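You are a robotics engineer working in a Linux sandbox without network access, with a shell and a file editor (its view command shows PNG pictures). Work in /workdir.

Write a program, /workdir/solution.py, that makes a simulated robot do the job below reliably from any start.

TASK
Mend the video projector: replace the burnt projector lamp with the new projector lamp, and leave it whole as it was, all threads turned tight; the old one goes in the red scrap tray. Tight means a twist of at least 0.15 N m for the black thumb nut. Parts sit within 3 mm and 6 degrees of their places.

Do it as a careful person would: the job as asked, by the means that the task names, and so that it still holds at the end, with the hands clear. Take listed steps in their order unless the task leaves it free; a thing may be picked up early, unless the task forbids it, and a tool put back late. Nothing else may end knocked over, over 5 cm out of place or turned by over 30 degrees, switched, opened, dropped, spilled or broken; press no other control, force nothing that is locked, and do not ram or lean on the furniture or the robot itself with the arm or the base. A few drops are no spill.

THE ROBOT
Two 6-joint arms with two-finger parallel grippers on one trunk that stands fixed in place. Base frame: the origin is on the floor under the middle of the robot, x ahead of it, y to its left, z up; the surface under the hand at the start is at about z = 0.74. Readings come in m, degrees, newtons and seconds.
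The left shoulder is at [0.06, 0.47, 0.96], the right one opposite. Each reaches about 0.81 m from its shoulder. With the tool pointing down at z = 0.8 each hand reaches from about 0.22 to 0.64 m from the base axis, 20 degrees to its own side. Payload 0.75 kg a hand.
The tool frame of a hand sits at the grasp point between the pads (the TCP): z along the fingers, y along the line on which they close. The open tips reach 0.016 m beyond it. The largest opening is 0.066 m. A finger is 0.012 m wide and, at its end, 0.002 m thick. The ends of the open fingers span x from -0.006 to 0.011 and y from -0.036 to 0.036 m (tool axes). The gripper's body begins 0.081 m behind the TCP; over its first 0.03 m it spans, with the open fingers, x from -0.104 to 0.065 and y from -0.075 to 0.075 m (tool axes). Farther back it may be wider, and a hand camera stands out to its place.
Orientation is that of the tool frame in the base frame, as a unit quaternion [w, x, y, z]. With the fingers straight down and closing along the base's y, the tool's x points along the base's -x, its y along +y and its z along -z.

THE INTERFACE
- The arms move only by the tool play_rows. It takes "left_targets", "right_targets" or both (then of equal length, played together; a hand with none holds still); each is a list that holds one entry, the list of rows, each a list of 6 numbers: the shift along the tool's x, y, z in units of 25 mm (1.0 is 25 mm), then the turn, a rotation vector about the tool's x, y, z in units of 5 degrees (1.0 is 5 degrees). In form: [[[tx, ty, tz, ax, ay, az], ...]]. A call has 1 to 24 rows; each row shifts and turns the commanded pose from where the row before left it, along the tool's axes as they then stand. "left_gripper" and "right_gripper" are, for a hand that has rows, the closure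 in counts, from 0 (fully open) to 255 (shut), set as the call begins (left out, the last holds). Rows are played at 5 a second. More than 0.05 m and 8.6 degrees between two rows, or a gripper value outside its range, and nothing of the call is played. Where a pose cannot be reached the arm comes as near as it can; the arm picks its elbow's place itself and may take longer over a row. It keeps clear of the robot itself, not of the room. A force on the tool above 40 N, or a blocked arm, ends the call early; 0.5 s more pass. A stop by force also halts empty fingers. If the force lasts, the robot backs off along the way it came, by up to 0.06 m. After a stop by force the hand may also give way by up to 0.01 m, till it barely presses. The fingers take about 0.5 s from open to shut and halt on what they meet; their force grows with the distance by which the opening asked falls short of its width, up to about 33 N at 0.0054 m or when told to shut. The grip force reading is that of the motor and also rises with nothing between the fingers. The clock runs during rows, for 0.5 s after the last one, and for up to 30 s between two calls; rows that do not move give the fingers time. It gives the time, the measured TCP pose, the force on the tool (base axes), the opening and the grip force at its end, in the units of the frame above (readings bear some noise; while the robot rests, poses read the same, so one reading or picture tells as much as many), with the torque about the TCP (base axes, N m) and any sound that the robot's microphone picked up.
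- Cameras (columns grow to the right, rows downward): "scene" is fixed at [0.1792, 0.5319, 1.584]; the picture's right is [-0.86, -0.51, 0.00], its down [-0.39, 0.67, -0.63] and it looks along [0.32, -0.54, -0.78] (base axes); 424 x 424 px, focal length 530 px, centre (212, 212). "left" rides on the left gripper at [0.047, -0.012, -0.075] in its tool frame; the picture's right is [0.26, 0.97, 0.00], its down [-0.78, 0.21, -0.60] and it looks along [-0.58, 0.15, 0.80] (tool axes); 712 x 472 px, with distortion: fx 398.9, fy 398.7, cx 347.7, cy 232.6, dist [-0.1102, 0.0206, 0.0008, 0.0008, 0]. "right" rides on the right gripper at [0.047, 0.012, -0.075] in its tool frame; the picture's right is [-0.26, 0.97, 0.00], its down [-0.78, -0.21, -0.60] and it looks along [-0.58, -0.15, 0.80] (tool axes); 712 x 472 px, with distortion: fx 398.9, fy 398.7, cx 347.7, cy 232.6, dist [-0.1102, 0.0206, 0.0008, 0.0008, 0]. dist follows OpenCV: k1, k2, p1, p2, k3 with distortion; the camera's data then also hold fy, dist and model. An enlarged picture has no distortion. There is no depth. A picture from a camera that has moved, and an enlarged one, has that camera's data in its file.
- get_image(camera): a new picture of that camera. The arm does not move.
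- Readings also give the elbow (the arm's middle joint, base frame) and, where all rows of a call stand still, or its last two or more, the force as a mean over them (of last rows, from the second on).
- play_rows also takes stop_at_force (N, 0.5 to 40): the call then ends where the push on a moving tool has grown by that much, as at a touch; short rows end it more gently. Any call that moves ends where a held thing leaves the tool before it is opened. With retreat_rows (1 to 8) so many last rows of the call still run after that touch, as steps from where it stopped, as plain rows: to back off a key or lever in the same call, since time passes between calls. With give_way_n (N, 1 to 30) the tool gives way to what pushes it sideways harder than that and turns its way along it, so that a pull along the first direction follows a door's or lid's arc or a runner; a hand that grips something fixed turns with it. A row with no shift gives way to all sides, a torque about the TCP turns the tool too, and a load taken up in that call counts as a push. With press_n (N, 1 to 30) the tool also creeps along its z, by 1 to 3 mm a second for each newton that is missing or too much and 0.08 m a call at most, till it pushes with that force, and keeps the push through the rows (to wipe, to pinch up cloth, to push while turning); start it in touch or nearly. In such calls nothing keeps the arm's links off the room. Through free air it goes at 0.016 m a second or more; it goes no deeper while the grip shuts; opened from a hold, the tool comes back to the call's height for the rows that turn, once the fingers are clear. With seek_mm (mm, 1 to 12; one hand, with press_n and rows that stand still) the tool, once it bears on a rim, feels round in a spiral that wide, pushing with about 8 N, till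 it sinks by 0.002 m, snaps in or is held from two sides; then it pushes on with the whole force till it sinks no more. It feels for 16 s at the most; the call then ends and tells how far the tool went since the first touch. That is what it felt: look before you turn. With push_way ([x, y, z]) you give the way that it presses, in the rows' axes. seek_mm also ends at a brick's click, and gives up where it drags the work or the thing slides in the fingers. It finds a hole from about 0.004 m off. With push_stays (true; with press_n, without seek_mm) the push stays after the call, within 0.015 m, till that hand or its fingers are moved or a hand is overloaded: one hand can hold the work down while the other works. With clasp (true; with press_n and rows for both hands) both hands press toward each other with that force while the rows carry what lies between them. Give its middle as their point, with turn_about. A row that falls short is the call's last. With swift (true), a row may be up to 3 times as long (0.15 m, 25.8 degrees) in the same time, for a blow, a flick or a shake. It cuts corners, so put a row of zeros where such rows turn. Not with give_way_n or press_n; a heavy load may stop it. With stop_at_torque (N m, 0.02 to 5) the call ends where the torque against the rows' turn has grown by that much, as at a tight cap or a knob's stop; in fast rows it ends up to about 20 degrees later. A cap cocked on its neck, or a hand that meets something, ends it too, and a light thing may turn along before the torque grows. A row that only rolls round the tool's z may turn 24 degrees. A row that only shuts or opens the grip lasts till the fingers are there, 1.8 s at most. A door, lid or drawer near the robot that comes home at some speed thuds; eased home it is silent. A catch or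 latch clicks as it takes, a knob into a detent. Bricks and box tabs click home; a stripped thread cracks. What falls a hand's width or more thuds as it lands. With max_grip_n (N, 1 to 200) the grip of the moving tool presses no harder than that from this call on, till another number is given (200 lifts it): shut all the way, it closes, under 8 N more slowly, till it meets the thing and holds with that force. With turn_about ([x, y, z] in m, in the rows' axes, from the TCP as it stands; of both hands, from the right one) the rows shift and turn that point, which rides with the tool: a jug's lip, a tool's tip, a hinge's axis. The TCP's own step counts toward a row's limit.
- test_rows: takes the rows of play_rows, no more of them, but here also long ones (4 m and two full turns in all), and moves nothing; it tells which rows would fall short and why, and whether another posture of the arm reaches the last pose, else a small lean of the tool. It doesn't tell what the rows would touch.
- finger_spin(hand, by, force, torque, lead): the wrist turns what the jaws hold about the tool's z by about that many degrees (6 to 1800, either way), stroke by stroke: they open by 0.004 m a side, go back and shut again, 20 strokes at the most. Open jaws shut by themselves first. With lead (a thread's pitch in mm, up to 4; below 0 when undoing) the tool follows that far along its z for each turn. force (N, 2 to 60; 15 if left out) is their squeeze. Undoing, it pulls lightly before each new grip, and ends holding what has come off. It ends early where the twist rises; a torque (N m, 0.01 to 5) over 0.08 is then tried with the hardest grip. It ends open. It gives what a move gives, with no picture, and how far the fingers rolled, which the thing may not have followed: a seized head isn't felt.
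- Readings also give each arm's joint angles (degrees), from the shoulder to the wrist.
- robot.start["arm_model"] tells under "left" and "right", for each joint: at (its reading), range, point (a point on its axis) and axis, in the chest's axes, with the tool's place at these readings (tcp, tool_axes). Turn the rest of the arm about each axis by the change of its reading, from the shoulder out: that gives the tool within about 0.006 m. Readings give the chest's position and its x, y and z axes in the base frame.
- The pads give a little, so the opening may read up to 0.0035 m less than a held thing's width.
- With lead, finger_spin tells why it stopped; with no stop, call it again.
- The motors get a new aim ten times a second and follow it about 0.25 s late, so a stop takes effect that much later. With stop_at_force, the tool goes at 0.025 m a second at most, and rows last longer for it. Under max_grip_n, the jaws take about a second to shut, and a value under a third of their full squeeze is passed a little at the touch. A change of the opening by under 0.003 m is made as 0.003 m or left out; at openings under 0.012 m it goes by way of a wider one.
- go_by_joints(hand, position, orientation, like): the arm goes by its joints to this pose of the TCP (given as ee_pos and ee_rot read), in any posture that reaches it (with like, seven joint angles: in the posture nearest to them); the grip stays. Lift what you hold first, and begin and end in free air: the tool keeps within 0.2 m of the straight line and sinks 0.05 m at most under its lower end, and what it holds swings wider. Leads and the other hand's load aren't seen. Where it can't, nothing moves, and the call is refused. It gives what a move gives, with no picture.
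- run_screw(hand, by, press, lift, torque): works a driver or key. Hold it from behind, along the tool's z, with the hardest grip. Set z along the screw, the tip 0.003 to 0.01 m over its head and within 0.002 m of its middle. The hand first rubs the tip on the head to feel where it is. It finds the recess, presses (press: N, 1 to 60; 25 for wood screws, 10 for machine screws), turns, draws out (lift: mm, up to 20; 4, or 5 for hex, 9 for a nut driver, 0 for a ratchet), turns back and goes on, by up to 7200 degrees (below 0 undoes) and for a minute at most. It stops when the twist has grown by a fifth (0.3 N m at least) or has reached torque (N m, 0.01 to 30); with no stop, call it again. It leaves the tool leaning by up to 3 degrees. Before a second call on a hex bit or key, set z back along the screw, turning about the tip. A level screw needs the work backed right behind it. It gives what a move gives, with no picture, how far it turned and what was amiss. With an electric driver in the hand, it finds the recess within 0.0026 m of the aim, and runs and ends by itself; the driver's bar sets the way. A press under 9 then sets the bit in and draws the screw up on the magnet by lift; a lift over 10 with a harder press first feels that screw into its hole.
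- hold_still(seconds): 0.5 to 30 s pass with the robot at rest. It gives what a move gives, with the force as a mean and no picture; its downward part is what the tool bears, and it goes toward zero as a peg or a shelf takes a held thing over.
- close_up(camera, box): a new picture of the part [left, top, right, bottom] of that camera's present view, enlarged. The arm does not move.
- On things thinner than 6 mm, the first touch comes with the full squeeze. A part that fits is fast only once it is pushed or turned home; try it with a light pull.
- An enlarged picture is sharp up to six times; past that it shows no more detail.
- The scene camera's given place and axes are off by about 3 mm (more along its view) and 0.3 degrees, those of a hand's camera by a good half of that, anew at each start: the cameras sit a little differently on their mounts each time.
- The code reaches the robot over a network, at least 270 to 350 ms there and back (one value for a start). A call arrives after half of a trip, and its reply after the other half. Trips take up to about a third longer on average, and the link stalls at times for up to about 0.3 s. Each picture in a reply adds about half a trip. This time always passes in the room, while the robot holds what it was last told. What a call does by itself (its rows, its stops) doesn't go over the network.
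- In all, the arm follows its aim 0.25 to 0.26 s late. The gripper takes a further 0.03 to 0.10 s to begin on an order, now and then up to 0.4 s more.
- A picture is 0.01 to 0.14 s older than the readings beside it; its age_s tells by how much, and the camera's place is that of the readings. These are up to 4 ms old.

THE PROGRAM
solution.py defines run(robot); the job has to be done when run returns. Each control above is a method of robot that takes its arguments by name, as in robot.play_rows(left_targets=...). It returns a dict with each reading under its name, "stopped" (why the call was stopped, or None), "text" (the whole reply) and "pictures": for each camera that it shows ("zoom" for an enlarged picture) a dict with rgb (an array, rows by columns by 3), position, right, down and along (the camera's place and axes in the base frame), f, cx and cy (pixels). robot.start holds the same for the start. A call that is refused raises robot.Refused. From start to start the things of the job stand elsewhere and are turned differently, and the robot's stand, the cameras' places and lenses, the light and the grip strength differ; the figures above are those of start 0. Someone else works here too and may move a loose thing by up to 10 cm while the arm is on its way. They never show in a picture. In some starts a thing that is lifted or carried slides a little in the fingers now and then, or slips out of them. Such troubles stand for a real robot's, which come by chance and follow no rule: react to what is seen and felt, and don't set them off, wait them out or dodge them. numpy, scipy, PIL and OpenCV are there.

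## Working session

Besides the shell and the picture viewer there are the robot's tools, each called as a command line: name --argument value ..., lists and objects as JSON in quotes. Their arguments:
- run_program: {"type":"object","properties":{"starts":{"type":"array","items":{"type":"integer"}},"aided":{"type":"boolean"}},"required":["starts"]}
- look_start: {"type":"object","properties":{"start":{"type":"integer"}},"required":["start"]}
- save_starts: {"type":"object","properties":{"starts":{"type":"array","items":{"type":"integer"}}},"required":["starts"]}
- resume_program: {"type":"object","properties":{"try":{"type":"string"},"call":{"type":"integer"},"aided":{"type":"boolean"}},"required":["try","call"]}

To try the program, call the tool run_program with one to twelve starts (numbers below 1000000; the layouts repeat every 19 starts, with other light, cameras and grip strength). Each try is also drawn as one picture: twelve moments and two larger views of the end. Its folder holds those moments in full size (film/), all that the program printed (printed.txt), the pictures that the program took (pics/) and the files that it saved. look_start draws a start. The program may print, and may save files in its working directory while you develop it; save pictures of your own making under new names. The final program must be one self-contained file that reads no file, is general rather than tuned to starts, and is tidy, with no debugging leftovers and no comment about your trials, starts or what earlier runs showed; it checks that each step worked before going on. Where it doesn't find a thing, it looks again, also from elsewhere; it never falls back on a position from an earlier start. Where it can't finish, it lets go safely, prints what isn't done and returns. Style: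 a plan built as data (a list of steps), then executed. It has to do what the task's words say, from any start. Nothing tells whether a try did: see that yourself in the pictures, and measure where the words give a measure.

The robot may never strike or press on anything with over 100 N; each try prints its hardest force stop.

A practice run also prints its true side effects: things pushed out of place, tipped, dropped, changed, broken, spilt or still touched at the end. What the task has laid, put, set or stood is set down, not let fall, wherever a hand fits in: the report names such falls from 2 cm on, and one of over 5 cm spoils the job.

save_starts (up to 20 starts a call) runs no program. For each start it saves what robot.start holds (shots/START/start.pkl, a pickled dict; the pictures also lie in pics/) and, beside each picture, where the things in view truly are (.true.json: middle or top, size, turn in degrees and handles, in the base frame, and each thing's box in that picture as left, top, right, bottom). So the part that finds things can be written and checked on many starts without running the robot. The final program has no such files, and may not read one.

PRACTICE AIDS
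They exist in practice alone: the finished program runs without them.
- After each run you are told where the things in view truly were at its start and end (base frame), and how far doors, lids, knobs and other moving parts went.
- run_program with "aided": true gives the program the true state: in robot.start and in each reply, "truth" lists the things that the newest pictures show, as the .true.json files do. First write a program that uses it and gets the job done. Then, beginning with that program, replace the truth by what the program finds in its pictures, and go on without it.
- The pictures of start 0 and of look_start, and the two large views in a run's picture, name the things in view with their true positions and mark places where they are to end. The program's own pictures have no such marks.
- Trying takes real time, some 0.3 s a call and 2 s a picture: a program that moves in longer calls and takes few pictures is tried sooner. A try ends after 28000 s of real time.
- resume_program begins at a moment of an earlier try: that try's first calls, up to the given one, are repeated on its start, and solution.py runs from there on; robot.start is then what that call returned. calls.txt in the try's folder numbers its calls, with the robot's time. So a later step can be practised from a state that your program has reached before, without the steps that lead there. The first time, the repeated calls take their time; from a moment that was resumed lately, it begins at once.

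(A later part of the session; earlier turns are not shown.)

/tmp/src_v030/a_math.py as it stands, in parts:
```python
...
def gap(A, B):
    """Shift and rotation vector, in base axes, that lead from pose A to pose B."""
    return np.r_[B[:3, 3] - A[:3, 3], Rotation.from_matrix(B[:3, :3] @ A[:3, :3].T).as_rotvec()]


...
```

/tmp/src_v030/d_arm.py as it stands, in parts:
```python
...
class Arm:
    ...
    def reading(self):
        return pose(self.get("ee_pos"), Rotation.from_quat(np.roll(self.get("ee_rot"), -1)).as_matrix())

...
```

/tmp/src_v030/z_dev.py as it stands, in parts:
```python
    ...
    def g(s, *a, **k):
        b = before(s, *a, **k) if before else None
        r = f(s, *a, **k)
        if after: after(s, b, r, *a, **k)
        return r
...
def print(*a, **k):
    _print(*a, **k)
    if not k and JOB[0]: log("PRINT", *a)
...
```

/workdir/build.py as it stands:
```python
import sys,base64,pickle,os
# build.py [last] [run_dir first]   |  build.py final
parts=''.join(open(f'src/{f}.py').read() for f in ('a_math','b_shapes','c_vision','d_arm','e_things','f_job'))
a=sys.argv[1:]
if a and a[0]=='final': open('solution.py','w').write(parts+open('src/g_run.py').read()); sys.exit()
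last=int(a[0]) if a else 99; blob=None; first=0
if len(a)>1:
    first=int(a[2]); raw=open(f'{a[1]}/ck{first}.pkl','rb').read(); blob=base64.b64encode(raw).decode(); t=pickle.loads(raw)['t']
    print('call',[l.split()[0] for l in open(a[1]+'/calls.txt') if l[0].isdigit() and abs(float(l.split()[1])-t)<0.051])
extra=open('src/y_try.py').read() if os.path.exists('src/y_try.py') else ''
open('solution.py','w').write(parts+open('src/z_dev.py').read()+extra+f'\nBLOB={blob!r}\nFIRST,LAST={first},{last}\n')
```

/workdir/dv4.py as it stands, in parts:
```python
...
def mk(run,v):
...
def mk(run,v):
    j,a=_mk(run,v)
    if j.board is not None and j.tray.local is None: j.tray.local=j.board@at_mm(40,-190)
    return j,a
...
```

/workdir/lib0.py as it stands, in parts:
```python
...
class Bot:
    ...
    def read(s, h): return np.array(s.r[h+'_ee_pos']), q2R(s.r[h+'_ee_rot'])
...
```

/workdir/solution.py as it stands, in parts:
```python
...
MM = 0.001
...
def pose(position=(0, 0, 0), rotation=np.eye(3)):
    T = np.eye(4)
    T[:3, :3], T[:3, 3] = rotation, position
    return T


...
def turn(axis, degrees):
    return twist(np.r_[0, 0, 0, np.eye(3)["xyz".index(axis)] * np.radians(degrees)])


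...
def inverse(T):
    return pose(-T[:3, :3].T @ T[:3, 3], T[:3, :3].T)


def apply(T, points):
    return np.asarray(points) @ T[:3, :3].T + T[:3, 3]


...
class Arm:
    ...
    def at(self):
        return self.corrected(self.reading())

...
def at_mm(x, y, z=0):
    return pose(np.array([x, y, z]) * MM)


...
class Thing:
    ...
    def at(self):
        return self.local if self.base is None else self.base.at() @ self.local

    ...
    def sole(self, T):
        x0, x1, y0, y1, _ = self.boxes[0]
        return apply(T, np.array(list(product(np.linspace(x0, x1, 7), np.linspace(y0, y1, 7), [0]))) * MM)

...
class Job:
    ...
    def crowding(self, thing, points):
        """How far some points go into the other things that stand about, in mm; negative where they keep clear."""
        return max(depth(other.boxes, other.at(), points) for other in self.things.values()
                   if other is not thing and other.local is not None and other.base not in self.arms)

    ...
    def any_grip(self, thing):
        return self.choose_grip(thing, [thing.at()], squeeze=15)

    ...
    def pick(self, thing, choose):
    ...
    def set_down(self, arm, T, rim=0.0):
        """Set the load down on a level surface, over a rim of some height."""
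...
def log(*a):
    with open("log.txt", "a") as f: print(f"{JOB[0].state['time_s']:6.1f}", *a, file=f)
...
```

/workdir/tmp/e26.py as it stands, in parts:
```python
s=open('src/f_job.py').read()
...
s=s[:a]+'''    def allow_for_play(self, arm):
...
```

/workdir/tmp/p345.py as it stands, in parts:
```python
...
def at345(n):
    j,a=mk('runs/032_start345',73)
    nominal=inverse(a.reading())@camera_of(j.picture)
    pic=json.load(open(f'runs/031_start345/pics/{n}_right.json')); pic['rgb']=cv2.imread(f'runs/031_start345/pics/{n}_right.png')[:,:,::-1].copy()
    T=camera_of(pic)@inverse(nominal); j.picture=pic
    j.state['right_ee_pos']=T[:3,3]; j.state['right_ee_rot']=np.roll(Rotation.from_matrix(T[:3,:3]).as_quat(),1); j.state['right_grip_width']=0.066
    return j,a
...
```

```bash
cd /workdir && cut -c1-190 runs/033_start345/log.txt | head -120
```

```text
 797.9 ===== 11 fit ['right nut']
 797.9   grip right nut ('right', 0, 0)
 797.9   grip right nut ('right', 0, 0)
 802.9 v073 sight r right nut 0.00/0 0.00/0 FAIL err [ 1.6  0.7 -0.4][-1.9  0.0 -1.8] moved [0.0 0.0] 0.0
 807.9 v074 sight r right nut 0.00/0 0.35/27 FAIL err [ 1.6  0.7 -0.4][-1.9  0.0 -1.8] moved [0.0 0.0] 0.0
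 811.2 v075 sight r right nut 0.00/0 0.77/60 FAIL err [ 1.6  0.7 -0.4][-1.9  0.0 -1.8] moved [0.0 0.0] 0.0
 816.5 v076 sight r right nut 0.00/0 0.92/72 OK err [ 1.6  0.7 -3.0][-1.9  0.0 -1.8] moved [-17.5 -71.5] -0.7
 816.5   grip right nut ('right', 12, -135)
 822.7 v077 sight r right nut 0.85/66 0.90/70 OK err [ 1.6  0.7 -1.2][-1.9  0.0 -1.8] moved [ 4.4 -3.6] -0.1
 825.1 v078 sight r right nut 0.87/68 0.92/72 OK err [ 1.6  0.7 -0.9][-1.9  0.0 -1.8] moved [ 0.6 -0.3] 0.0
 829.9   settle True 3 [-2.0 -1.6 -0.9][ 0.7  0.3 -0.1]
 835.9   sink 4 [-0.6  0.0 -0.3][ 1.2 -0.3  0.0] F [1.5, 0.5, 2.4]
 839.5 v079 load right nut 1.00/41 change [-0.7  0.1  0.4][ 0.0 -0.0 -0.0]
 847.0 v080 sight r cover 0.96/123 0.96/123 OK err [ 2.6  0.5 -0.0][-2.1 -0.2 -2.2] moved [-0.0  0.0] -0.0
 847.0   play True [ 0.3 -0.4 -0.2][ 0.0 -0.0  0.4] cover [0.4 0.5 0.3]
 847.0 v080 load right nut 1.00/40 change [0.0 0.0 0.0][0.0 0.0 0.0]
 855.7   settle True 4 [-0.4  1.4 -0.9][-0.2  1.1  0.4]
 855.7 v081 load right nut 0.97/39 change [0.0 0.0 0.0][0.0 0.0 0.0]
 855.7 v081 sight r cover 0.95/123 0.96/125 OK err [11.1 -2.4  0.1][-2.2 -0.3  0.5] moved [0.0 0.0] 0.0
 855.7   play True [ 0.6  0.3 -0.2][ 0.0 -0.0  0.2] cover [0.9 0.8 0.4]
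 859.2   settle True 2 [ 0.4 -0.1  1.6][0.1 0.4 0.4]
 869.3   sink 7 [0.4 1.3 0.2][ 0.7 -0.4  0.0] F [2.4, 2.6, 11.5]
 874.4 v082 sight r cover 0.76/64 0.73/61 OK err [12.4 -3.4 -0.5][-2.1 -0.3  1.6] moved [-0.0 -0.0] 0.0
 874.4   play True [-0.0 -0.2  0.4][-0.1 -0.0 -0.8] cover [0.9 0.8 0.5]
 874.4 v082 stands right nut 0.85/66 [ 0.5  0.0 -0.2][-0.0  0.0 -0.0]
 874.4 ===== 12 tighten ['right nut']
 874.4   grip right nut ('right', 0, 0)
 880.2 v083 sight r cover 0.96/209 0.96/210 OK err [11.6 -2.8 -1.1][-2.3  0.0  0.9] moved [-0.0  0.0] 0.0
 880.2   play False [0.0 0.0 0.0][0.0 0.0 0.0] cover [0.9 0.8 0.5]
 885.1 v084 sight r cover 0.95/222 0.95/222 OK err [11.4 -2.7 -0.5][-1.9  0.1  1.3] moved [0.0 0.0] -0.0
 885.1   play True [-0.1 -0.0  0.1][-0.1  0.1 -0.0] cover [0.7 0.7 0.5]
 885.1 v084 stands right nut 0.99/77 [ 0.4 -0.2 -0.5][0.0 0.0 0.0]
 888.9   settle True 2 [-2.1  0.9 -0.6][ 0.9  0.7 -0.0]
 893.5   sink 3 [-0.1  0.4  0.4][ 0.6 -0.1  0.2] F [-0.2, 0.4, 2.4]
 898.9   stroke -0.91 rise 4.6 [ 0.1 -0.5 -0.3] w 0.0235 M 0.10
 905.9 v085 sight r cover 0.96/219 0.95/218 OK err [11.3 -2.9 -0.9][-1.9  0.2  1.5] moved [0.0 0.0] 0.0
 905.9   play True [0.1 0.0 0.1][-0.0  0.0  0.0] cover [0.8 0.7 0.5]
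 905.9 v085 stands right nut 0.99/77 [ 0.4 -0.2 -1.3][0.0 0.0 0.0]
 912.5   sink 4 [ 0.1  0.0 -0.9][0.2 0.4 0.0] F [0.4, -0.7, 2.0]
 917.9   stroke -0.91 rise 3.7 [ 0.0 -0.6 -0.6] w 0.0223 M 0.10
 924.8 v086 sight r cover 0.96/216 0.96/215 OK err [11.5 -3.4 -0.7][-2.0  0.1  1.3] moved [-0.0  0.0] 0.0
 924.8   play True [-0.0 -0.1  0.0][-0.0 -0.0 -0.0] cover [0.8 0.6 0.5]
 924.8 v086 stands right nut 0.99/77 [ 0.4 -0.2 -2.4][-0.0  0.0  0.0]
 930.3   sink 3 [-0.5 -0.3  0.5][-0.2  0.2 -0.0] F [0.0, -1.2, -0.1]
 935.8   stroke -0.91 rise 2.7 [ 0.4 -0.8 -0.4] w 0.023 M 0.05
 942.4 v087 sight r cover 0.95/209 0.95/208 OK err [11.0 -3.0 -0.7][-1.9  0.2  1.3] moved [0.0 0.0] 0.0
 942.4   play True [-0.0  0.1  0.0][-0.0  0.0  0.1] cover [0.7 0.8 0.5]
 942.4 v087 stands right nut 0.99/77 [ 0.3 -0.2 -3.2][ 0.0  0.0 -0.0]
 948.2   sink 3 [-0.3  0.3 -0.3][-0.2  0.3 -0.0] F [1.4, 0.3, 2.1]
 953.6   stroke -0.91 rise 1.9 [ 0.2 -0.0 -0.5] w 0.024 M 0.09
 960.5 v088 sight r cover 0.95/210 0.95/210 OK err [11.2 -2.7 -0.7][-1.9  0.2  1.3] moved [-0.0  0.0] 0.0
 960.5   play True [ 0.0 -0.0  0.0][-0.1 -0.0 -0.0] cover [0.8 0.7 0.5]
 960.5 v088 stands right nut 0.99/77 [ 0.4 -0.2 -4.2][0.0 0.0 0.0]
 967.3   sink 4 [-0.9 -0.1 -0.4][ 0.0 -0.2 -0.0] F [0.7, -0.1, 2.3]
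 972.9   stroke -0.91 rise 0.9 [ 0.3 -0.3 -0.9] w 0.0238 M 0.12
 979.8 v089 sight r cover 0.95/210 0.95/210 OK err [11.3 -2.8 -0.6][-1.8  0.1  1.4] moved [ 0.0 -0.0] 0.0
 979.8   play True [0.0 0.0 0.1][-0.0  0.0 -0.0] cover [0.8 0.7 0.4]
 979.8 v089 stands right nut 1.00/78 [ 0.4 -0.2 -4.9][0.0 0.0 0.0]
 985.2   sink 3 [-0.3 -0.1  0.5][-0.2 -0.0 -0.2] F [1.4, 0.5, 1.4]
 988.1   stroke -0.05 rise 1.0 [-0.0  0.2  0.0] w 0.0226 M 0.10
 989.3   stroke -0.05 rise 1.0 [0.1 0.3 0.0] w 0.0226 M 0.06
 990.5   stroke -0.05 rise 0.9 [-0.1  0.1 -0.3] w 0.0226 M 0.06
 991.8   stroke -0.05 rise 0.9 [0.2 0.2 0.0] w 0.0226 M 0.14
 993.0   stroke -0.05 rise 0.8 [0.3 0.1 0.0] w 0.0226 M 0.05
 994.5   stroke -0.05 rise 0.8 [0.2 0.1 0.0] w 0.0223 M 0.10
 995.8   stroke -0.05 rise 0.7 [ 0.4 -0.0 -0.1] w 0.0223 M 0.10
 997.0   stroke -0.05 rise 0.7 [ 0.1 -0.2  0.0] w 0.0223 M 0.06
 998.2   stroke -0.05 rise 0.6 [-0.1 -0.3 -0.1] w 0.0223 M 0.11
 999.6   stroke -0.05 rise 0.6 [ 0.1 -0.3 -0.1] w 0.0223 M 0.06
1001.0   stroke -0.05 rise 0.5 [-0.1 -0.2  0.0] w 0.0223 M 0.09
1002.2   stroke -0.05 rise 0.5 [ 0.3 -0.3  0.1] w 0.0223 M 0.03
1003.4   stroke -0.05 rise 0.4 [-0.2 -0.2  0.0] w 0.0223 M 0.06
1004.6   stroke -0.05 rise 0.4 [-0.2 -0.2  0.0] w 0.0223 M 0.07
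1005.8   stroke -0.05 rise 0.3 [-0.2  0.1 -0.2] w 0.0223 M 0.05
1007.0   stroke -0.05 rise 0.3 [-0.2  0.0  0.0] w 0.0223 M 0.14
1008.3   stroke -0.05 rise 0.2 [-0.2  0.1  0.0] w 0.0223 M 0.12
1009.5   stroke -0.05 rise 0.2 [-0.4  0.2 -0.1] w 0.0223 M 0.06
1016.2 v090 sight r cover 0.96/208 0.95/207 OK err [11.5 -3.0 -0.7][-1.9  0.2  1.4] moved [-0.0 -0.0] 0.0
1016.2   play True [ 0.0 -0.0  0.1][-0.1  0.0 -0.0] cover [0.8 0.7 0.4]
1016.2 v090 stands right nut 0.96/75 [ 0.3 -0.3 -6.0][ 0.0  0.0 -0.0]
1023.2   sink 4 [-0.1  0.0 -0.8][-0.0 -0.0 -0.2] F [1.5, 0.4, 2.4]
1026.0   stroke -0.05 rise 0.0 [-0.1  0.2  0.0] w 0.0233 M 0.07
1027.5   stroke -0.05 rise 0.0 [0.1 0.2 0.0] w 0.0233 M 0.06
1028.7   stroke -0.05 rise 0.0 [0.1 0.2 0.1] w 0.0233 M 0.06
1029.9   stroke -0.05 rise 0.0 [0.1 0.2 0.0] w 0.023 M 0.08
1031.1   stroke -0.05 rise 0.0 [ 0.4 -0.6 -0.1] w 0.0226 M 0.09
1032.4   stroke -0.05 rise 0.0 [-0.0  0.1  0.0] w 0.0226 M 0.07
1033.6   stroke -0.05 rise 0.0 [0.0 0.0 0.0] w 0.0223 M 0.12
1034.8   stroke -0.05 rise 0.0 [-0.1 -0.1 -0.1] w 0.0223 M 0.09
1036.0   stroke -0.05 rise 0.0 [0.0 0.0 0.0] w 0.0223 M 0.09
1037.3   stroke -0.05 rise 0.0 [0.0 0.0 0.0] w 0.0223 M 0.12
1038.5   stroke -0.05 rise 0.0 [ 0.0 -0.1  0.0] w 0.0223 M 0.13
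1039.7   stroke -0.05 rise 0.0 [ 0.0  0.0 -0.1] w 0.0223 M 0.20
1040.9   stroke -0.05 rise 0.0 [-0.2  0.1  0.0] w 0.0223 M 0.36
1042.1   stroke -0.05 rise 0.0 [-0.2  0.9 -0.1] w 0.0226 M 0.48
1044.0 PRINT The right nut is tight, with a twist of 0.39 N m.
1047.4 DONE
```

```bash
cd /workdir && awk '$1>838 && $1<876' runs/033_start345/trace.txt; python3 - <<'EOF'
import cv2,numpy as np
t=[cv2.resize(cv2.imread(f'/workdir/runs/033_start345/v{n:03d}.jpg'),(534,354)) for n in (78,80,81,82)]
cv2.imwrite('/workdir/tmp/o.png',np.vstack([np.hstack(t[:2]),np.hstack(t[2:])]))
EOF
```

```text
 838.1 r fingers<pick<bring       n 6 z 772.5 off [-1.0 -0.3  0.2][-0.0  0.2 -0.1] aim-q  2.15  2.32  1.27 -2.30 -5.82  5.96 F [0 0 1] w22.6 M0.05
 839.5 r move<lift_to<pick        n 3 z 788.5 off [-0.9 -2.1  0.0][-0.1  0.9  5.2] aim-q  2.10  1.31  1.02 -1.42 -5.73  4.39 F [ 0  0 -3] w22.6 M-0.05
 843.8 r move<lift_to<go_over     n14 z 906.9 off [14.9  5.5 -2.8][-0.1  0.1  4.8] aim-q  2.20 -1.61  2.55 -0.52 -4.52  4.10 F [ 0  0 -4] w22.6 M-0.05
 847.0 r move<go_over<travel      n12 z 878.0 off [ 14.2   0.8 -28.7][-0.9  0.3  1.9] aim-q  0.80 -2.05  2.42 -0.70 -3.75  1.79 F [-6 -5  1] w22.3 M-0.11
 849.2 r move<settle<insert       n 3 z 871.5 off [ 18.4   2.7 -21.2][-0.4 -1.1  2.5] aim-q  0.75 -1.56  3.85 -0.23 -3.78  2.12 F [ 5  4 13] w22.3 M-0.06
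 852.3 r steer<settle<insert      n11 z 880.0 off [ -2.0  -3.2 -10.0][-0.6  1.2 -0.4] aim-q  1.01 -3.53  3.29 -0.29 -3.44  2.69 F [ 9  6 -1] w22.3 M0.05
 854.3 r steer<settle<insert      n 6 z 888.7 off [-2.5  1.1 -1.9][-0.5  0.4 -0.2] aim-q  0.67 -3.85  2.69 -0.18 -3.86  1.62 F [ 0 -1 -4] w22.3 M-0.04
 855.7 r steer<settle<insert      n 3 z 891.8 off [-0.1  1.4 -0.3][0.3 0.3 0.4] aim-q  0.70 -4.01  2.94 -0.77 -3.93  2.15 F [ 0  0 -3] w22.3 M-0.09
 857.9 r move<settle<insert       n 3 z 891.2 off [1.6 1.6 0.5][0.5 0.6 2.1] aim-q  0.83 -4.18  4.10 -0.64 -4.31  2.72 F [ 6  6 -1] w22.3 M0.08
 859.2 r steer<settle<insert      n 2 z 892.3 off [ 0.1 -0.4  0.8][ 0.1 -0.2  0.1] aim-q  0.82 -3.93  3.84 -0.72 -3.88  2.76 F [ 6  5 -1] w22.3 M0.04
 860.8 r steer<sink<insert        n 4 z 889.6 off [-0.1 -0.4  2.5][-0.0 -0.2 -0.1] aim-q  0.79 -2.49  3.77 -0.57 -4.19  2.53 F [1 1 2] w22.3 M0.13
 862.2 r steer<sink<insert        n 3 z 886.6 off [-0.9 -0.9  0.6][-0.2  0.1 -0.1] aim-q  0.78 -2.40  3.71 -0.50 -4.50  2.43 F [1 0 2] w22.3 M0.05
 863.6 r steer<sink<insert        n 3 z 884.0 off [-0.2  0.2  0.4][ 0.2 -0.2  0.0] aim-q  0.77 -2.18  3.42 -0.56 -4.18  2.42 F [1 2 2] w22.3 M0.05
 865.0 r steer<sink<insert        n 3 z 881.8 off [-0.1  0.6  0.6][ 0.3 -0.1  0.0] aim-q  0.78 -1.97  3.22 -0.75 -3.88  2.48 F [3 2 2] w22.3 M0.06
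 866.5 r steer<sink<insert        n 3 z 879.0 off [ 0.1  0.4 -0.0][ 0.0 -0.0  0.0] aim-q  0.76 -2.04  3.33 -0.75 -3.92  2.45 F [2 1 3] w22.3 M0.08
 867.9 r steer<sink<insert        n 3 z 878.0 off [0.3 0.1 1.8][-0.0  0.0 -0.0] aim-q  0.77 -1.97  3.57 -0.75 -4.23  2.49 F [-1  0  7] w22.3 M0.09
 869.3 r steer<sink<insert        n 3 z 877.9 off [0.1 0.1 2.7][-0.0 -0.2  0.0] aim-q  0.72 -1.72  3.69 -0.65 -4.48  2.44 F [ 2  3 12] w22.3 M0.06
 870.9 r fingers<let_go<insert    n 4 z 874.1 off [-1.2 -1.0 -3.8][-0.5  0.2  0.1] aim-q  0.67 -2.26  3.25 -0.51 -4.09  2.37 F [0 0 2] w38.4 M0.09
 873.0 r move<lift_to<rise        n 6 z 918.6 off [ 1.0  0.8 -3.5][-0.1  0.7  2.2] aim-q  0.69 -4.01  2.94 -0.56 -3.90  2.00 F [-1 -1 -4] w38.4 M-0.07
 874.4 r fingers<rise<let_go      n 2 z 920.7 off [ 0.9  0.7 -1.4][-0.1  0.7  2.2] aim-q  0.69 -3.87  3.12 -0.57 -4.21  2.03 F [-1  0 -3] w66.0 M-0.10
```

View /workdir/tmp/o.png

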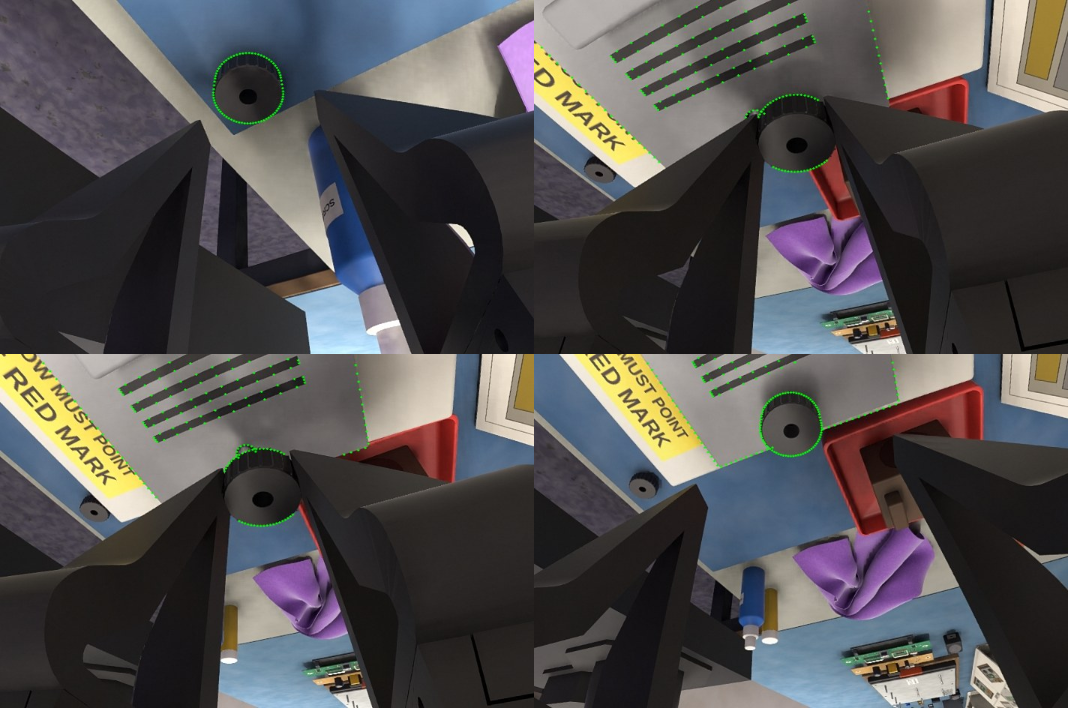

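```bash
cd /workdir && awk '$1<838' runs/033_start345/trace.txt; awk '$1>760 && $1<780' runs/032_start345/trace.txt; python3 - <<'EOF'
exec(open('tmp/p345.py').read().split("if __name__")[0])
j,a=at345(512); j2,a2=mk('runs/032_start345',72); g=gap(a2.reading(),a.reading()); print('031 vs 032 at the resumed moment',g[:3]*1e3,np.degrees(g[3:]))
EOF
```

```text
 801.0 r move<go_over<travel      n10 z 913.9 off [ 3.9 -1.4 10.9][-0.8  2.6  0.9] aim-q  1.14 -2.13  3.47 -0.50 -4.72  2.28 F [4 3 0] w66.0 M-0.08
 802.9 r move<go_over<travel      n 5 z 826.6 off [-0.4 -6.0  9.6][-1.2  2.9  0.8] aim-q  1.28  0.55  1.95 -0.15 -5.18  2.40 F [0 1 2] w66.0 M-0.05
 806.0 r move<lift_to<go_over     n 9 z 905.4 off [ 4.7  3.0 -0.6][0.2 0.4 2.6] aim-q  1.51 -1.76  2.42 -0.56 -5.17  3.25 F [-1  0 -3] w66.0 M-0.00
 807.9 r move<go_over<travel      n 5 z 999.9 off [16.0  1.1 -0.1][0.3 0.4 1.2] aim-q  2.59 -3.26  3.48 -0.80 -4.70  4.04 F [ 0  0 -4] w66.0 M0.07
 811.2 r move<go_over<travel      n10 z 997.8 off [18.3 -0.7 -2.2][-0.9  0.4  1.1] aim-q  0.10 -3.37  4.14  0.51 -4.46  0.97 F [-3  0 -2] w66.0 M-0.10
 816.5 r move<go_over<travel      n19 z1000.9 off [14.6  0.4  0.9][0.8 1.1 1.2] aim-q  4.29 -0.66  2.38 -1.71 -5.06  5.83 F [-1 -4 -1] w66.0 M0.08
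 820.9 r move<go_over<travel      n14 z 903.9 off [ 9.1 -2.5  0.9][0.5 0.4 2.0] aim-q  1.71 -0.36  2.40 -0.42 -4.98  4.33 F [-4 -2 -1] w66.0 M0.09
 822.7 r move<go_over<travel      n 5 z 821.0 off [ 5.3 -4.9  3.2][0.7 0.4 1.9] aim-q  1.84  1.15  2.27 -0.67 -5.54  4.57 F [0 1 1] w66.0 M0.03
 825.1 r move<pick<bring          n 5 z 796.6 off [ 3.1 -3.9  4.9][0.7 0.4 1.9] aim-q  1.34  1.72  2.03 -0.92 -5.95  4.39 F [ 1 -1  3] w37.9 M0.03
 826.9 r move<settle<straddle     n 2 z 793.0 off [ 2.5 -3.7  4.2][0.6 0.5 1.9] aim-q  1.21  1.57  1.98 -0.91 -5.87  4.24 F [1 0 2] w37.9 M0.08
 828.5 r steer<settle<straddle    n 4 z 788.0 off [-1.4 -2.4 -1.3][ 0.3  0.1 -0.2] aim-q  2.20  1.61  1.43 -1.20 -5.27  4.84 F [1 0 3] w37.9 M0.04
 829.9 r steer<settle<straddle    n 3 z 787.9 off [-1.8 -1.1  0.4][-0.4  0.5 -0.1] aim-q  2.14  1.60  1.45 -0.99 -5.92  4.17 F [-1 -2  2] w37.9 M-0.03
 831.8 r steer<sink<straddle      n 5 z 779.2 off [1.5 2.5 0.8][ 0.6 -0.5  0.4] aim-q  2.04  1.90  1.46 -1.55 -5.44  5.28 F [2 1 2] w37.9 M-0.03
 833.2 r steer<sink<straddle      n 3 z 776.2 off [-0.6  0.1  0.5][ 0.1 -0.0 -0.1] aim-q  2.01  2.08  1.37 -1.69 -5.51  5.29 F [2 1 2] w37.9 M0.05
 834.7 r steer<sink<straddle      n 3 z 774.1 off [-0.4  0.0  0.7][0.2 0.1 0.0] aim-q  2.14  2.27  1.33 -2.12 -5.64  5.86 F [1 1 2] w37.9 M0.05
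 835.9 r steer<sink<straddle      n 2 z 772.5 off [-0.5 -0.0  0.2][0.0 0.1 0.0] aim-q  2.15  2.32  1.30 -2.29 -5.73  6.05 F [2 0 2] w37.9 M0.07
 760.3 r steer<sink<insert        n 3 z 875.1 off [0.5 0.6 2.4][ 0.2 -0.1  0.0] aim-q  0.22  0.31  0.40  0.10 -0.16 -0.03 F [ 2 -1 10] w11.0 M0.10
 762.0 r fingers<let_go<insert    n 4 z 872.3 off [ 0.7  0.3 -2.8][-0.0 -0.1  0.0] aim-q  0.19 -0.15  0.17  0.29  0.39 -0.13 F [2 1 2] w38.2 M0.09
 764.1 r move<lift_to<rise        n 6 z 917.2 off [-2.3 -1.3 -3.1][-0.3  0.7 -0.3] aim-q  0.20 -1.39 -0.87  0.10  0.32 -0.30 F [ 1  0 -4] w38.2 M0.05
 765.6 r fingers<rise<let_go      n 2 z 917.9 off [-2.2 -1.2 -2.4][-0.3  0.6 -0.1] aim-q  0.17 -1.32 -0.85  0.17  0.32 -0.24 F [ 0  0 -2] w66.0 M0.04
 769.3 r move<go_over<travel      n10 z 903.0 off [-0.1  4.5 -0.0][ 0.6 -0.7 -0.1] aim-q -0.94 -1.19  0.09  0.23  1.31 -1.14 F [3 4 0] w66.0 M-0.09
 771.1 r move<go_over<travel      n 5 z 817.8 off [1.0 4.2 0.8][ 0.7 -0.2 -0.4] aim-q -0.40 -0.23  0.50 -0.35  0.67 -0.29 F [1 1 2] w66.0 M-0.05
 773.5 r move<pick<bring          n 5 z 791.9 off [2.3 2.3 0.9][ 0.3 -0.4 -0.8] aim-q -0.26 -0.16  0.49  0.41  0.61 -1.09 F [1 1 3] w37.9 M-0.01
 775.4 r steer<settle<straddle    n 3 z 788.5 off [ 0.2 -0.4  0.0][ 0.1 -0.2 -0.1] aim-q -0.19 -0.02  0.27  0.26  0.96 -1.20 F [1 0 2] w37.9 M-0.12
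 777.2 r steer<sink<straddle      n 5 z 778.6 off [-2.9 -0.9  0.2][-0.1  0.6  0.3] aim-q -0.24  0.12  0.07  0.06  0.49 -0.63 F [-1  0  2] w37.9 M-0.05
 778.6 r steer<sink<straddle      n 3 z 774.0 off [ 1.1 -0.5 -0.5][-0.2 -0.1  0.1] aim-q -0.18 -0.03  0.15  0.33  0.59 -0.30 F [ 0 -1  2] w37.9 M0.05
 779.8 r steer<sink<straddle      n 2 z 771.0 off [-0.5 -0.1 -0.6][-0.0  0.1 -0.1] aim-q -0.18 -0.16  0.12  0.39  0.62 -0.91 F [-1  0  1] w37.9 M-0.02
031 vs 032 at the resumed moment [ 1.97  0.61 -5.38] [-1.36  3.18  1.24]
```

```bash
cd /workdir && cat > src/y_try.py <<'EOF'

RNG = [None]
def rng(job):
    if RNG[0] is None: RNG[0] = np.random.default_rng(int(abs(job.robot.start["left_ee_pos"][0]) * 1e5))
    return RNG[0]
_look = Job.lookout; ORDER = ((0.08, 0), (0.12, 60), (0.12, -60), (0.18, 0), (0.12, 120), (0.12, -120)); SH = [0]
def lookout(s, arm, thing, back, swing):
    i = ORDER.index((back, swing))
    if i == 0: SH[0] = int(rng(s).choice([1, 2, 4, 5]))
    log("  lookout", thing.name, ORDER[(i + SH[0]) % 6])
    return _look(s, arm, thing, *ORDER[(i + SH[0]) % 6])
Job.lookout = lookout
_aside = Job.lay_aside
def lay_aside(s, thing):
    if thing.name == "right nut" and thing.base is s.projector:
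        s.pick(thing, lambda: s.any_grip(thing))
        return s.set_down(thing.base, s.board @ at_mm(*[(-200, -205), (-195, -212)][int(rng(s).integers(2))]))
    _aside(s, thing)
Job.lay_aside = lay_aside
_fit = Job.fit; DONE = set()
def fit(s, thing):
    if thing.name not in DONE:
        DONE.add(thing.name)
        for _ in range(300):
            a, d = rng(s).random() * 6.3, rng(s).uniform(0.06, 0.1)
            T = pose((d * np.cos(a), d * np.sin(a), 0)) @ thing.at() @ turn("z", rng(s).normal() * 15); S = apply(inverse(s.board), thing.sole(T)) / MM
            if s.crowding(thing, thing.sole(T)) < -15 and S[:, 0].min() > -215 and S[:, 0].max() < 150 and S[:, 1].min() > -230 and S[:, 1].max() < 350:
                log("FORGET", thing.name, gap(thing.at(), T)[:2] * 1e3); thing.local = T; break
    _fit(s, thing)
Job.fit = fit
EOF
python3 build.py && python3 -m py_compile solution.py
```

```text
(no output)
```

run_program --starts '[349,351,354,356]'

```text
start 349: the program ran to its end; ended at 1438 s after 552 calls; force stops 0; side effects: none; picture: runs/034_start349/film.png
truly, at the start (base frame, m): new projector lamp middle [0.439, 0.115, 0.786], turned -14.0 degrees; grey lamp cover middle [0.447, -0.135, 0.848], turned -90.0 degrees; black thumb nut middle [0.447, -0.079, 0.858], turned -90.0 degrees; black thumb nut middle [0.447, -0.191, 0.858], turned -90.0 degrees; red scrap tray top [0.497, -0.325, 0.756], turned 90.0 degrees; video projector middle [0.439, -0.08, 0.807], turned -90.0 degrees; green polish jar middle [0.272, 0.262, 0.769], turned -90.0 degrees; blue screen spray middle [0.272, -0.44, 0.795], turned -90.0 degrees; red scrap tray middle [0.497, -0.325, 0.766], turned -90.0 degrees; red screen brush middle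 [0.268, 0.322, 0.785], turned -90.0 degrees; yellow swab tube middle [0.268, -0.498, 0.78], turned -90.0 degrees; purple screen cloth middle [0.413, -0.5, 0.759], its own corners [[0.345, -0.41, 0.759], [0.418, -0.492, 0.741], [0.466, -0.546, 0.741], [0.441, -0.397, 0.74]], 24% lying open; blue job board middle [0.507, -0.09, 0.746], turned -90.0 degrees; orange dust blower middle [0.582, -0.455, 0.792], turned -90.0 degrees; screen care caddy middle [0.452, 0.335, 0.755], turned -90.0 degrees
truly, at the end (base frame, m): new projector lamp middle [0.218, -0.031, 0.787], turned -90.0 degrees; orange retaining bar middle [0.283, -0.164, 0.761], turned -91.0 degrees; grey lamp cover middle [0.358, -0.317, 0.77], turned -91.0 degrees; black thumb nut middle [0.267, -0.303, 0.759], turned -14.0 degrees; black thumb nut middle [0.252, -0.35, 0.759], turned -19.0 degrees; burnt projector lamp middle [0.497, -0.327, 0.79], turned -91.0 degrees; blue screen spray middle [0.272, -0.44, 0.795], turned -90.0 degrees; yellow swab tube middle [0.268, -0.498, 0.78], turned -90.0 degrees; purple screen cloth middle [0.413, -0.5, 0.759], its own corners [[0.345, -0.41, 0.759], [0.418, -0.492, 0.741], [0.466, -0.546, 0.741], [0.441, -0.397, 0.74]], 24% lying open; green polish jar middle [0.272, 0.262, 0.769], turned -90.0 degrees; screen care caddy middle [0.452, 0.335, 0.755], turned -90.0 degrees; red scrap tray middle [0.497, -0.325, 0.766], turned -90.0 degrees; orange dust blower middle [0.582, -0.455, 0.792], turned -90.0 degrees; caddy leaflet middle [0.697, 0.44, 0.873], turned -90.0 degrees; video projector middle [0.439, -0.08, 0.807], turned -90.0 degrees
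Trouble: the right arm was stopped in row 14 (right hand): the held thing left the tool; the commanded pose is now the measured one.
Trouble: the new lamp is not to be seen.
Trouble: the new lamp is not to be seen.
Trouble: the new lamp is not to be seen.
Trouble: the fingers don't get down at the new lamp.
Trouble: the fingers don't get down at the new lamp.
Not done 8 fit ['new lamp']

start 351: the program ran to its end; ended at 1363 s after 771 calls; force stops 0; side effects: none; picture: runs/034_start351/film.png
truly, at the start (base frame, m): new projector lamp middle [0.435, 0.315, 0.786], turned -26.0 degrees; grey lamp cover middle [0.447, 0.015, 0.848], turned -90.0 degrees; black thumb nut middle [0.447, 0.071, 0.858], turned -90.0 degrees; black thumb nut middle [0.447, -0.041, 0.858], turned -90.0 degrees; red scrap tray top [0.497, -0.175, 0.756], turned 90.0 degrees; blue screen spray middle [0.272, -0.29, 0.795], turned -90.0 degrees; video projector middle [0.439, 0.07, 0.807], turned -90.0 degrees; yellow swab tube middle [0.268, -0.348, 0.78], turned -90.0 degrees; red scrap tray middle [0.497, -0.175, 0.766], turned -90.0 degrees; green polish jar middle [0.272, 0.412, 0.769], turned -90.0 degrees; purple screen cloth middle [0.413, -0.35, 0.759], its own corners [[0.345, -0.259, 0.759], [0.418, -0.341, 0.741], [0.466, -0.395, 0.741], [0.441, -0.247, 0.74]], 24% lying open; blue job board middle [0.507, 0.06, 0.746], turned -90.0 degrees; red screen brush middle [0.268, 0.472, 0.785], turned -90.0 degrees
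truly, at the end (base frame, m): grey lamp cover middle [0.446, 0.014, 0.848], turned -90.0 degrees; black thumb nut middle [0.446, 0.071, 0.858], turned -51.0 degrees; black thumb nut middle [0.446, -0.041, 0.858], turned -101.0 degrees; burnt projector lamp middle [0.506, -0.176, 0.79], turned -90.0 degrees; red screen brush middle [0.268, 0.472, 0.785], turned -90.0 degrees; yellow swab tube middle [0.268, -0.348, 0.78], turned -90.0 degrees; green polish jar middle [0.272, 0.412, 0.769], turned -90.0 degrees; blue screen spray middle [0.272, -0.29, 0.795], turned -90.0 degrees; purple screen cloth middle [0.413, -0.35, 0.759], its own corners [[0.345, -0.259, 0.759], [0.418, -0.341, 0.741], [0.466, -0.395, 0.741], [0.441, -0.247, 0.74]], 24% lying open; screen care caddy middle [0.452, 0.485, 0.755], turned -90.0 degrees; orange dust blower middle [0.582, -0.305, 0.792], turned -90.0 degrees; grey replacement remote middle [0.337, 0.705, 0.749], turned 2.0 degrees; red scrap tray middle [0.497, -0.175, 0.766], turned -90.0 degrees; video projector middle [0.438, 0.07, 0.807], turned -90.0 degrees; caddy leaflet middle [0.696, 0.59, 0.873], turned -90.0 degrees
The right nut is tight, with a twist of 0.41 N m.
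The left nut is tight, with a twist of 0.31 N m.

start 354: the program ran to its end; ended at 1357 s after 761 calls; force stops 0; side effects: none; picture: runs/034_start354/film.png
truly, at the start (base frame, m): new projector lamp middle [0.429, 0.324, 0.786], turned -175.0 degrees; grey lamp cover middle [0.447, 0.015, 0.848], turned -90.0 degrees; black thumb nut middle [0.447, 0.071, 0.858], turned -90.0 degrees; black thumb nut middle [0.447, -0.041, 0.858], turned -90.0 degrees; red scrap tray top [0.497, -0.175, 0.756], turned 90.0 degrees; video projector middle [0.439, 0.07, 0.807], turned -90.0 degrees; blue screen spray middle [0.272, -0.29, 0.795], turned -90.0 degrees; red scrap tray middle [0.497, -0.175, 0.766], turned -90.0 degrees; yellow swab tube middle [0.268, -0.348, 0.78], turned -90.0 degrees; blue job board middle [0.507, 0.06, 0.746], turned -90.0 degrees; green polish jar middle [0.272, 0.412, 0.769], turned -90.0 degrees; purple screen cloth middle [0.413, -0.35, 0.759], its own corners [[0.345, -0.26, 0.759], [0.418, -0.342, 0.741], [0.466, -0.396, 0.741], [0.441, -0.247, 0.74]], 24% lying open; red screen brush middle [0.268, 0.472, 0.785], turned -90.0 degrees
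truly, at the end (base frame, m): grey lamp cover middle [0.446, 0.015, 0.848], turned -90.0 degrees; black thumb nut middle [0.447, 0.071, 0.858], turned -59.0 degrees; black thumb nut middle [0.446, -0.041, 0.858], turned -109.0 degrees; burnt projector lamp middle [0.501, -0.179, 0.79], turned -90.0 degrees; red screen brush middle [0.268, 0.472, 0.785], turned -90.0 degrees; green polish jar middle [0.272, 0.412, 0.769], turned -90.0 degrees; blue screen spray middle [0.272, -0.29, 0.795], turned -90.0 degrees; purple screen cloth middle [0.413, -0.35, 0.759], its own corners [[0.345, -0.26, 0.759], [0.418, -0.342, 0.741], [0.466, -0.396, 0.741], [0.441, -0.247, 0.74]], 24% lying open; screen care caddy middle [0.452, 0.485, 0.755], turned -90.0 degrees; orange dust blower middle [0.582, -0.305, 0.792], turned -90.0 degrees; grey replacement remote middle [0.337, 0.705, 0.749], turned 2.0 degrees; red scrap tray middle [0.497, -0.175, 0.766], turned -90.0 degrees; video projector middle [0.439, 0.07, 0.807], turned -90.0 degrees; caddy leaflet middle [0.697, 0.59, 0.873], turned -90.0 degrees
The right nut is tight, with a twist of 0.45 N m.
The left nut is tight, with a twist of 0.40 N m.

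start 356: the program ran to its end; ended at 1398 s after 773 calls; force stops 0; side effects: none; picture: runs/034_start356/film.png
truly, at the start (base frame, m): new projector lamp middle [0.416, 0.234, 0.786], turned 123.0 degrees; grey lamp cover middle [0.447, -0.035, 0.848], turned -90.0 degrees; black thumb nut middle [0.447, 0.021, 0.858], turned -90.0 degrees; black thumb nut middle [0.447, -0.091, 0.858], turned -90.0 degrees; red scrap tray top [0.497, -0.225, 0.756], turned 90.0 degrees; video projector middle [0.439, 0.02, 0.807], turned -90.0 degrees; blue screen spray middle [0.272, -0.34, 0.795], turned -90.0 degrees; green polish jar middle [0.272, 0.362, 0.769], turned -90.0 degrees; blue job board middle [0.507, 0.01, 0.746], turned -90.0 degrees; red scrap tray middle [0.497, -0.225, 0.766], turned -90.0 degrees; red screen brush middle [0.268, 0.422, 0.785], turned -90.0 degrees; yellow swab tube middle [0.268, -0.398, 0.78], turned -90.0 degrees; purple screen cloth middle [0.413, -0.4, 0.759], its own corners [[0.345, -0.31, 0.759], [0.418, -0.392, 0.741], [0.466, -0.446, 0.741], [0.441, -0.297, 0.74]], 24% lying open; projector leaflet middle [0.682, 0.01, 0.885], turned -90.0 degrees; screen care caddy middle [0.452, 0.435, 0.755], turned -90.0 degrees; orange dust blower middle [0.582, -0.355, 0.792], turned -90.0 degrees
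truly, at the end (base frame, m): grey lamp cover middle [0.447, -0.036, 0.848], turned -90.0 degrees; black thumb nut middle [0.447, 0.021, 0.858], turned -130.0 degrees; black thumb nut middle [0.446, -0.091, 0.858], turned -129.0 degrees; burnt projector lamp middle [0.498, -0.228, 0.79], turned -91.0 degrees; red screen brush middle [0.268, 0.422, 0.785], turned -90.0 degrees; yellow swab tube middle [0.268, -0.398, 0.78], turned -90.0 degrees; blue screen spray middle [0.272, -0.34, 0.795], turned -90.0 degrees; green polish jar middle [0.272, 0.362, 0.769], turned -90.0 degrees; purple screen cloth middle [0.413, -0.4, 0.759], its own corners [[0.345, -0.31, 0.759], [0.418, -0.392, 0.741], [0.466, -0.446, 0.741], [0.441, -0.297, 0.74]], 24% lying open; screen care caddy middle [0.452, 0.435, 0.755], turned -90.0 degrees; orange dust blower middle [0.582, -0.355, 0.792], turned -90.0 degrees; red scrap tray middle [0.497, -0.225, 0.766], turned -90.0 degrees; caddy leaflet middle [0.697, 0.54, 0.873], turned -90.0 degrees
The right nut is tight, with a twist of 0.36 N m.
The left nut is tight, with a twist of 0.36 N m.
```

```bash
cd /workdir; sed -n '/===== 8/,$p' runs/034_start349/log.txt | cut -c1-175 | grep -v lookout | head -48; grep -h "FORGET\|lookout\|FAIL" runs/034_start35*/log.txt | cut -c8-60 | awk '{k=$1; if ($1 ~ /^v/) k="FAIL"; c[k]++} END {for (k in c) print k, c[k]}'
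```

```text
 615.0 ===== 8 fit ['new lamp']
 615.0 FORGET new lamp [77.8 22.2]
 615.0   grip new lamp ('right', 0, 90)
 615.0   grip new lamp None
 615.0   grip new lamp ('left', 0, -90)
 627.1 v053 sight l new lamp 0.00/0 0.07/14 FAIL err [0.8 0.3 0.1][ 0.0  0.4 -1.9] moved [0.0 0.0] 0.0
 632.9 v054 sight l new lamp 0.06/13 0.84/172 OK err [0.8 0.3 2.1][ 0.6  0.7 -1.9] moved [-74.9 -18.6] 11.6
 632.9   grip new lamp None
 632.9   grip new lamp ('left', 0, -180)
 640.1 v055 sight l new lamp 0.75/50 0.76/51 OK err [0.8 0.3 0.9][ 0.6  0.7 -1.9] moved [-1.3 -2.9] -0.2
 642.6 v056 sight l new lamp 0.92/47 0.96/48 OK err [0.8 0.3 0.7][ 0.5  0.6 -1.9] moved [-0.2 -0.1] 0.0
 648.2   sink 3 [-0.2  0.1  0.2][ 0.3 -0.0 -0.2] F [0.8, -0.8, 1.3]
 653.4 v057 load new lamp 1.00/50 change [ 0.4 -0.2 -0.2][ 0.1  0.6 -0.2]
 653.4   grip new lamp ('right', 0, 90)
 653.4   spot new lamp [-165.0  105.0]
 662.9 v058 load new lamp 1.00/27 change [0.0 0.0 0.0][0.0 0.0 0.0]
 666.6   settle True 2 [-0.5  0.1  0.5][-0.3 -0.3  0.3]
 673.0   sink 4 [0.9 0.2 0.4][ 0.2 -0.4 -0.1] F [-0.9, 1.9, 7.2]
 678.5 v059 sight l new lamp 0.97/60 0.97/60 OK err [0.8 0.3 0.3][ 0.5  0.7 -1.9] moved [1.2 0.5] -0.2
 678.5   grip new lamp ('right', 0, 90)
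 693.7 v060 sight r new lamp 0.95/190 0.95/190 OK err [0.6 4.5 0.6][ 1.2 -2.2  1.5] moved [ 2.4 -1.1] 0.1
 696.2 v061 sight r new lamp 0.95/136 0.95/136 OK err [0.6 4.5 0.4][ 1.0 -2.3  1.5] moved [-0.5 -0.0] 0.1
 701.9   sink 3 [-0.5 -0.4 -0.3][0.1 0.3 0.0] F [-0.2, 0.4, 1.8]
 705.6 v062 load new lamp 0.88/96 change [-0.2 -0.7 -0.2][ 0.5 -0.0  0.1]
 709.7   !! play_rows stopped in row 14 (right hand): the held thing left the tool; the commanded pose is now the measured one ['heard: thud'] 
 709.7 PRINT Trouble: the right arm was stopped in row 14 (right hand): the held thing left the tool; the commanded pose is now the measured one.
 714.9   grip new lamp ('right', 0, 90)
 714.9   grip new lamp ('right', 0, 90)
 716.3 v063 sight r new lamp 0.18/36 0.00/0 0.45/66 0.25/28 0.21/46 0.21/46 0.19/40 0.00/0 0.00/0 FAIL err [0.6 4.5 0.4][ 1.0 -2.3  1.5] moved [0.0 0.0] 0.0
 723.6 v064 sight r new lamp 0.29/21 0.00/0 0.54/116 0.49/103 0.43/93 0.40/85 0.60/85 0.31/52 0.29/57 FAIL err [0.6 4.5 0.4][ 1.0 -2.3  1.5] moved [0.0 0.0] 0.0
 739.9 v065 sight r new lamp 0.18/39 0.24/8 0.49/96 0.00/0 0.55/72 0.36/76 0.55/81 0.26/40 0.35/17 FAIL err [0.6 4.5 0.4][ 1.0 -2.3  1.5] moved [0.0 0.0] 0.0
 754.9 v066 sight r new lamp 0.22/44 0.47/9 0.60/78 0.35/63 1.00/14 0.61/33 0.87/26 0.60/25 0.63/43 FAIL err [0.6 4.5 0.4][ 1.0 -2.3  1.5] moved [0.0 0.0] 0.0
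 772.0 v067 sight r new lamp 0.20/44 0.23/24 0.62/134 0.00/0 0.48/79 0.49/94 0.47/95 0.41/83 0.37/75 FAIL err [0.6 4.5 0.4][ 1.0 -2.3  1.5] moved [0.0 0.0] 0.0
 786.9 v068 sight r new lamp 0.39/82 0.00/0 0.51/88 0.21/45 0.39/81 0.51/81 0.43/86 0.00/0 0.00/0 FAIL err [0.6 4.5 0.4][ 1.0 -2.3  1.5] moved [0.0 0.0] 0.0
 801.1 v069 sight r new lamp 0.23/35 0.00/0 0.36/78 0.35/76 0.27/53 0.37/76 0.40/86 0.97/33 1.00/26 OK err [0.6 4.5 0.4][ 1.0 -2.3  1.5] moved [128.1 -80.4] -90.3
 801.1   grip new lamp ('right', 0, 90)
 819.8 v070 sight r new lamp 0.27/50 0.23/24 0.00/0 0.32/52 0.32/52 0.32/60 0.31/56 0.42/57 0.41/51 FAIL err [0.6 4.5 0.4][ 1.0 -2.3  1.5] moved [0.0 0.0] 0.0
 823.4 v071 sight r new lamp 0.31/67 0.23/24 0.52/106 0.55/71 0.21/29 0.31/55 0.44/94 0.47/67 0.47/56 FAIL err [0.6 4.5 0.4][ 1.0 -2.3  1.5] moved [0.0 0.0] 0.0
 837.5 v072 sight r new lamp 0.24/48 0.23/24 0.00/0 0.34/69 0.40/76 0.38/65 0.60/77 0.33/72 0.30/62 FAIL err [0.6 4.5 0.4][ 1.0 -2.3  1.5] moved [0.0 0.0] 0.0
 853.0 v073 sight r new lamp 0.24/44 0.00/0 0.78/38 0.81/38 0.82/37 0.37/65 0.42/83 0.40/87 0.41/84 FAIL err [0.6 4.5 0.4][ 1.0 -2.3  1.5] moved [0.0 0.0] 0.0
 873.0 v074 sight r new lamp 0.61/52 0.00/0 0.44/87 0.39/83 0.61/53 0.38/72 0.44/63 0.46/64 0.62/51 FAIL err [0.6 4.5 0.4][ 1.0 -2.3  1.5] moved [0.0 0.0] 0.0
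 888.2 v075 sight r new lamp 0.24/48 0.23/24 0.46/90 0.00/0 0.32/65 0.36/64 0.38/82 0.30/64 0.28/59 FAIL err [0.6 4.5 0.4][ 1.0 -2.3  1.5] moved [0.0 0.0] 0.0
 902.2 v076 sight r new lamp 0.23/46 0.25/26 0.51/105 0.44/67 0.33/45 0.48/104 0.36/78 0.49/105 0.30/61 FAIL err [0.6 4.5 0.4][ 1.0 -2.3  1.5] moved [0.0 0.0] 0.0
 902.2 PRINT Trouble: the new lamp is not to be seen.
 902.2   grip new lamp ('right', 0, 90)
 902.2   grip new lamp ('right', 0, 90)
 918.5 v077 sight r new lamp 0.19/41 0.00/0 0.42/67 0.26/31 0.32/51 0.21/45 0.20/38 0.00/0 0.00/0 FAIL err [0.6 4.5 0.4][ 1.0 -2.3  1.5] moved [0.0 0.0] 0.0
 925.7 v078 sight r new lamp 0.28/15 0.00/0 0.52/112 0.38/82 0.48/93 0.35/70 0.61/86 0.32/52 0.26/52 FAIL err [0.6 4.5 0.4][ 1.0 -2.3  1.5] moved [0.0 0.0] 0.0
FORGET 12
lookout 28
FAIL 16
```

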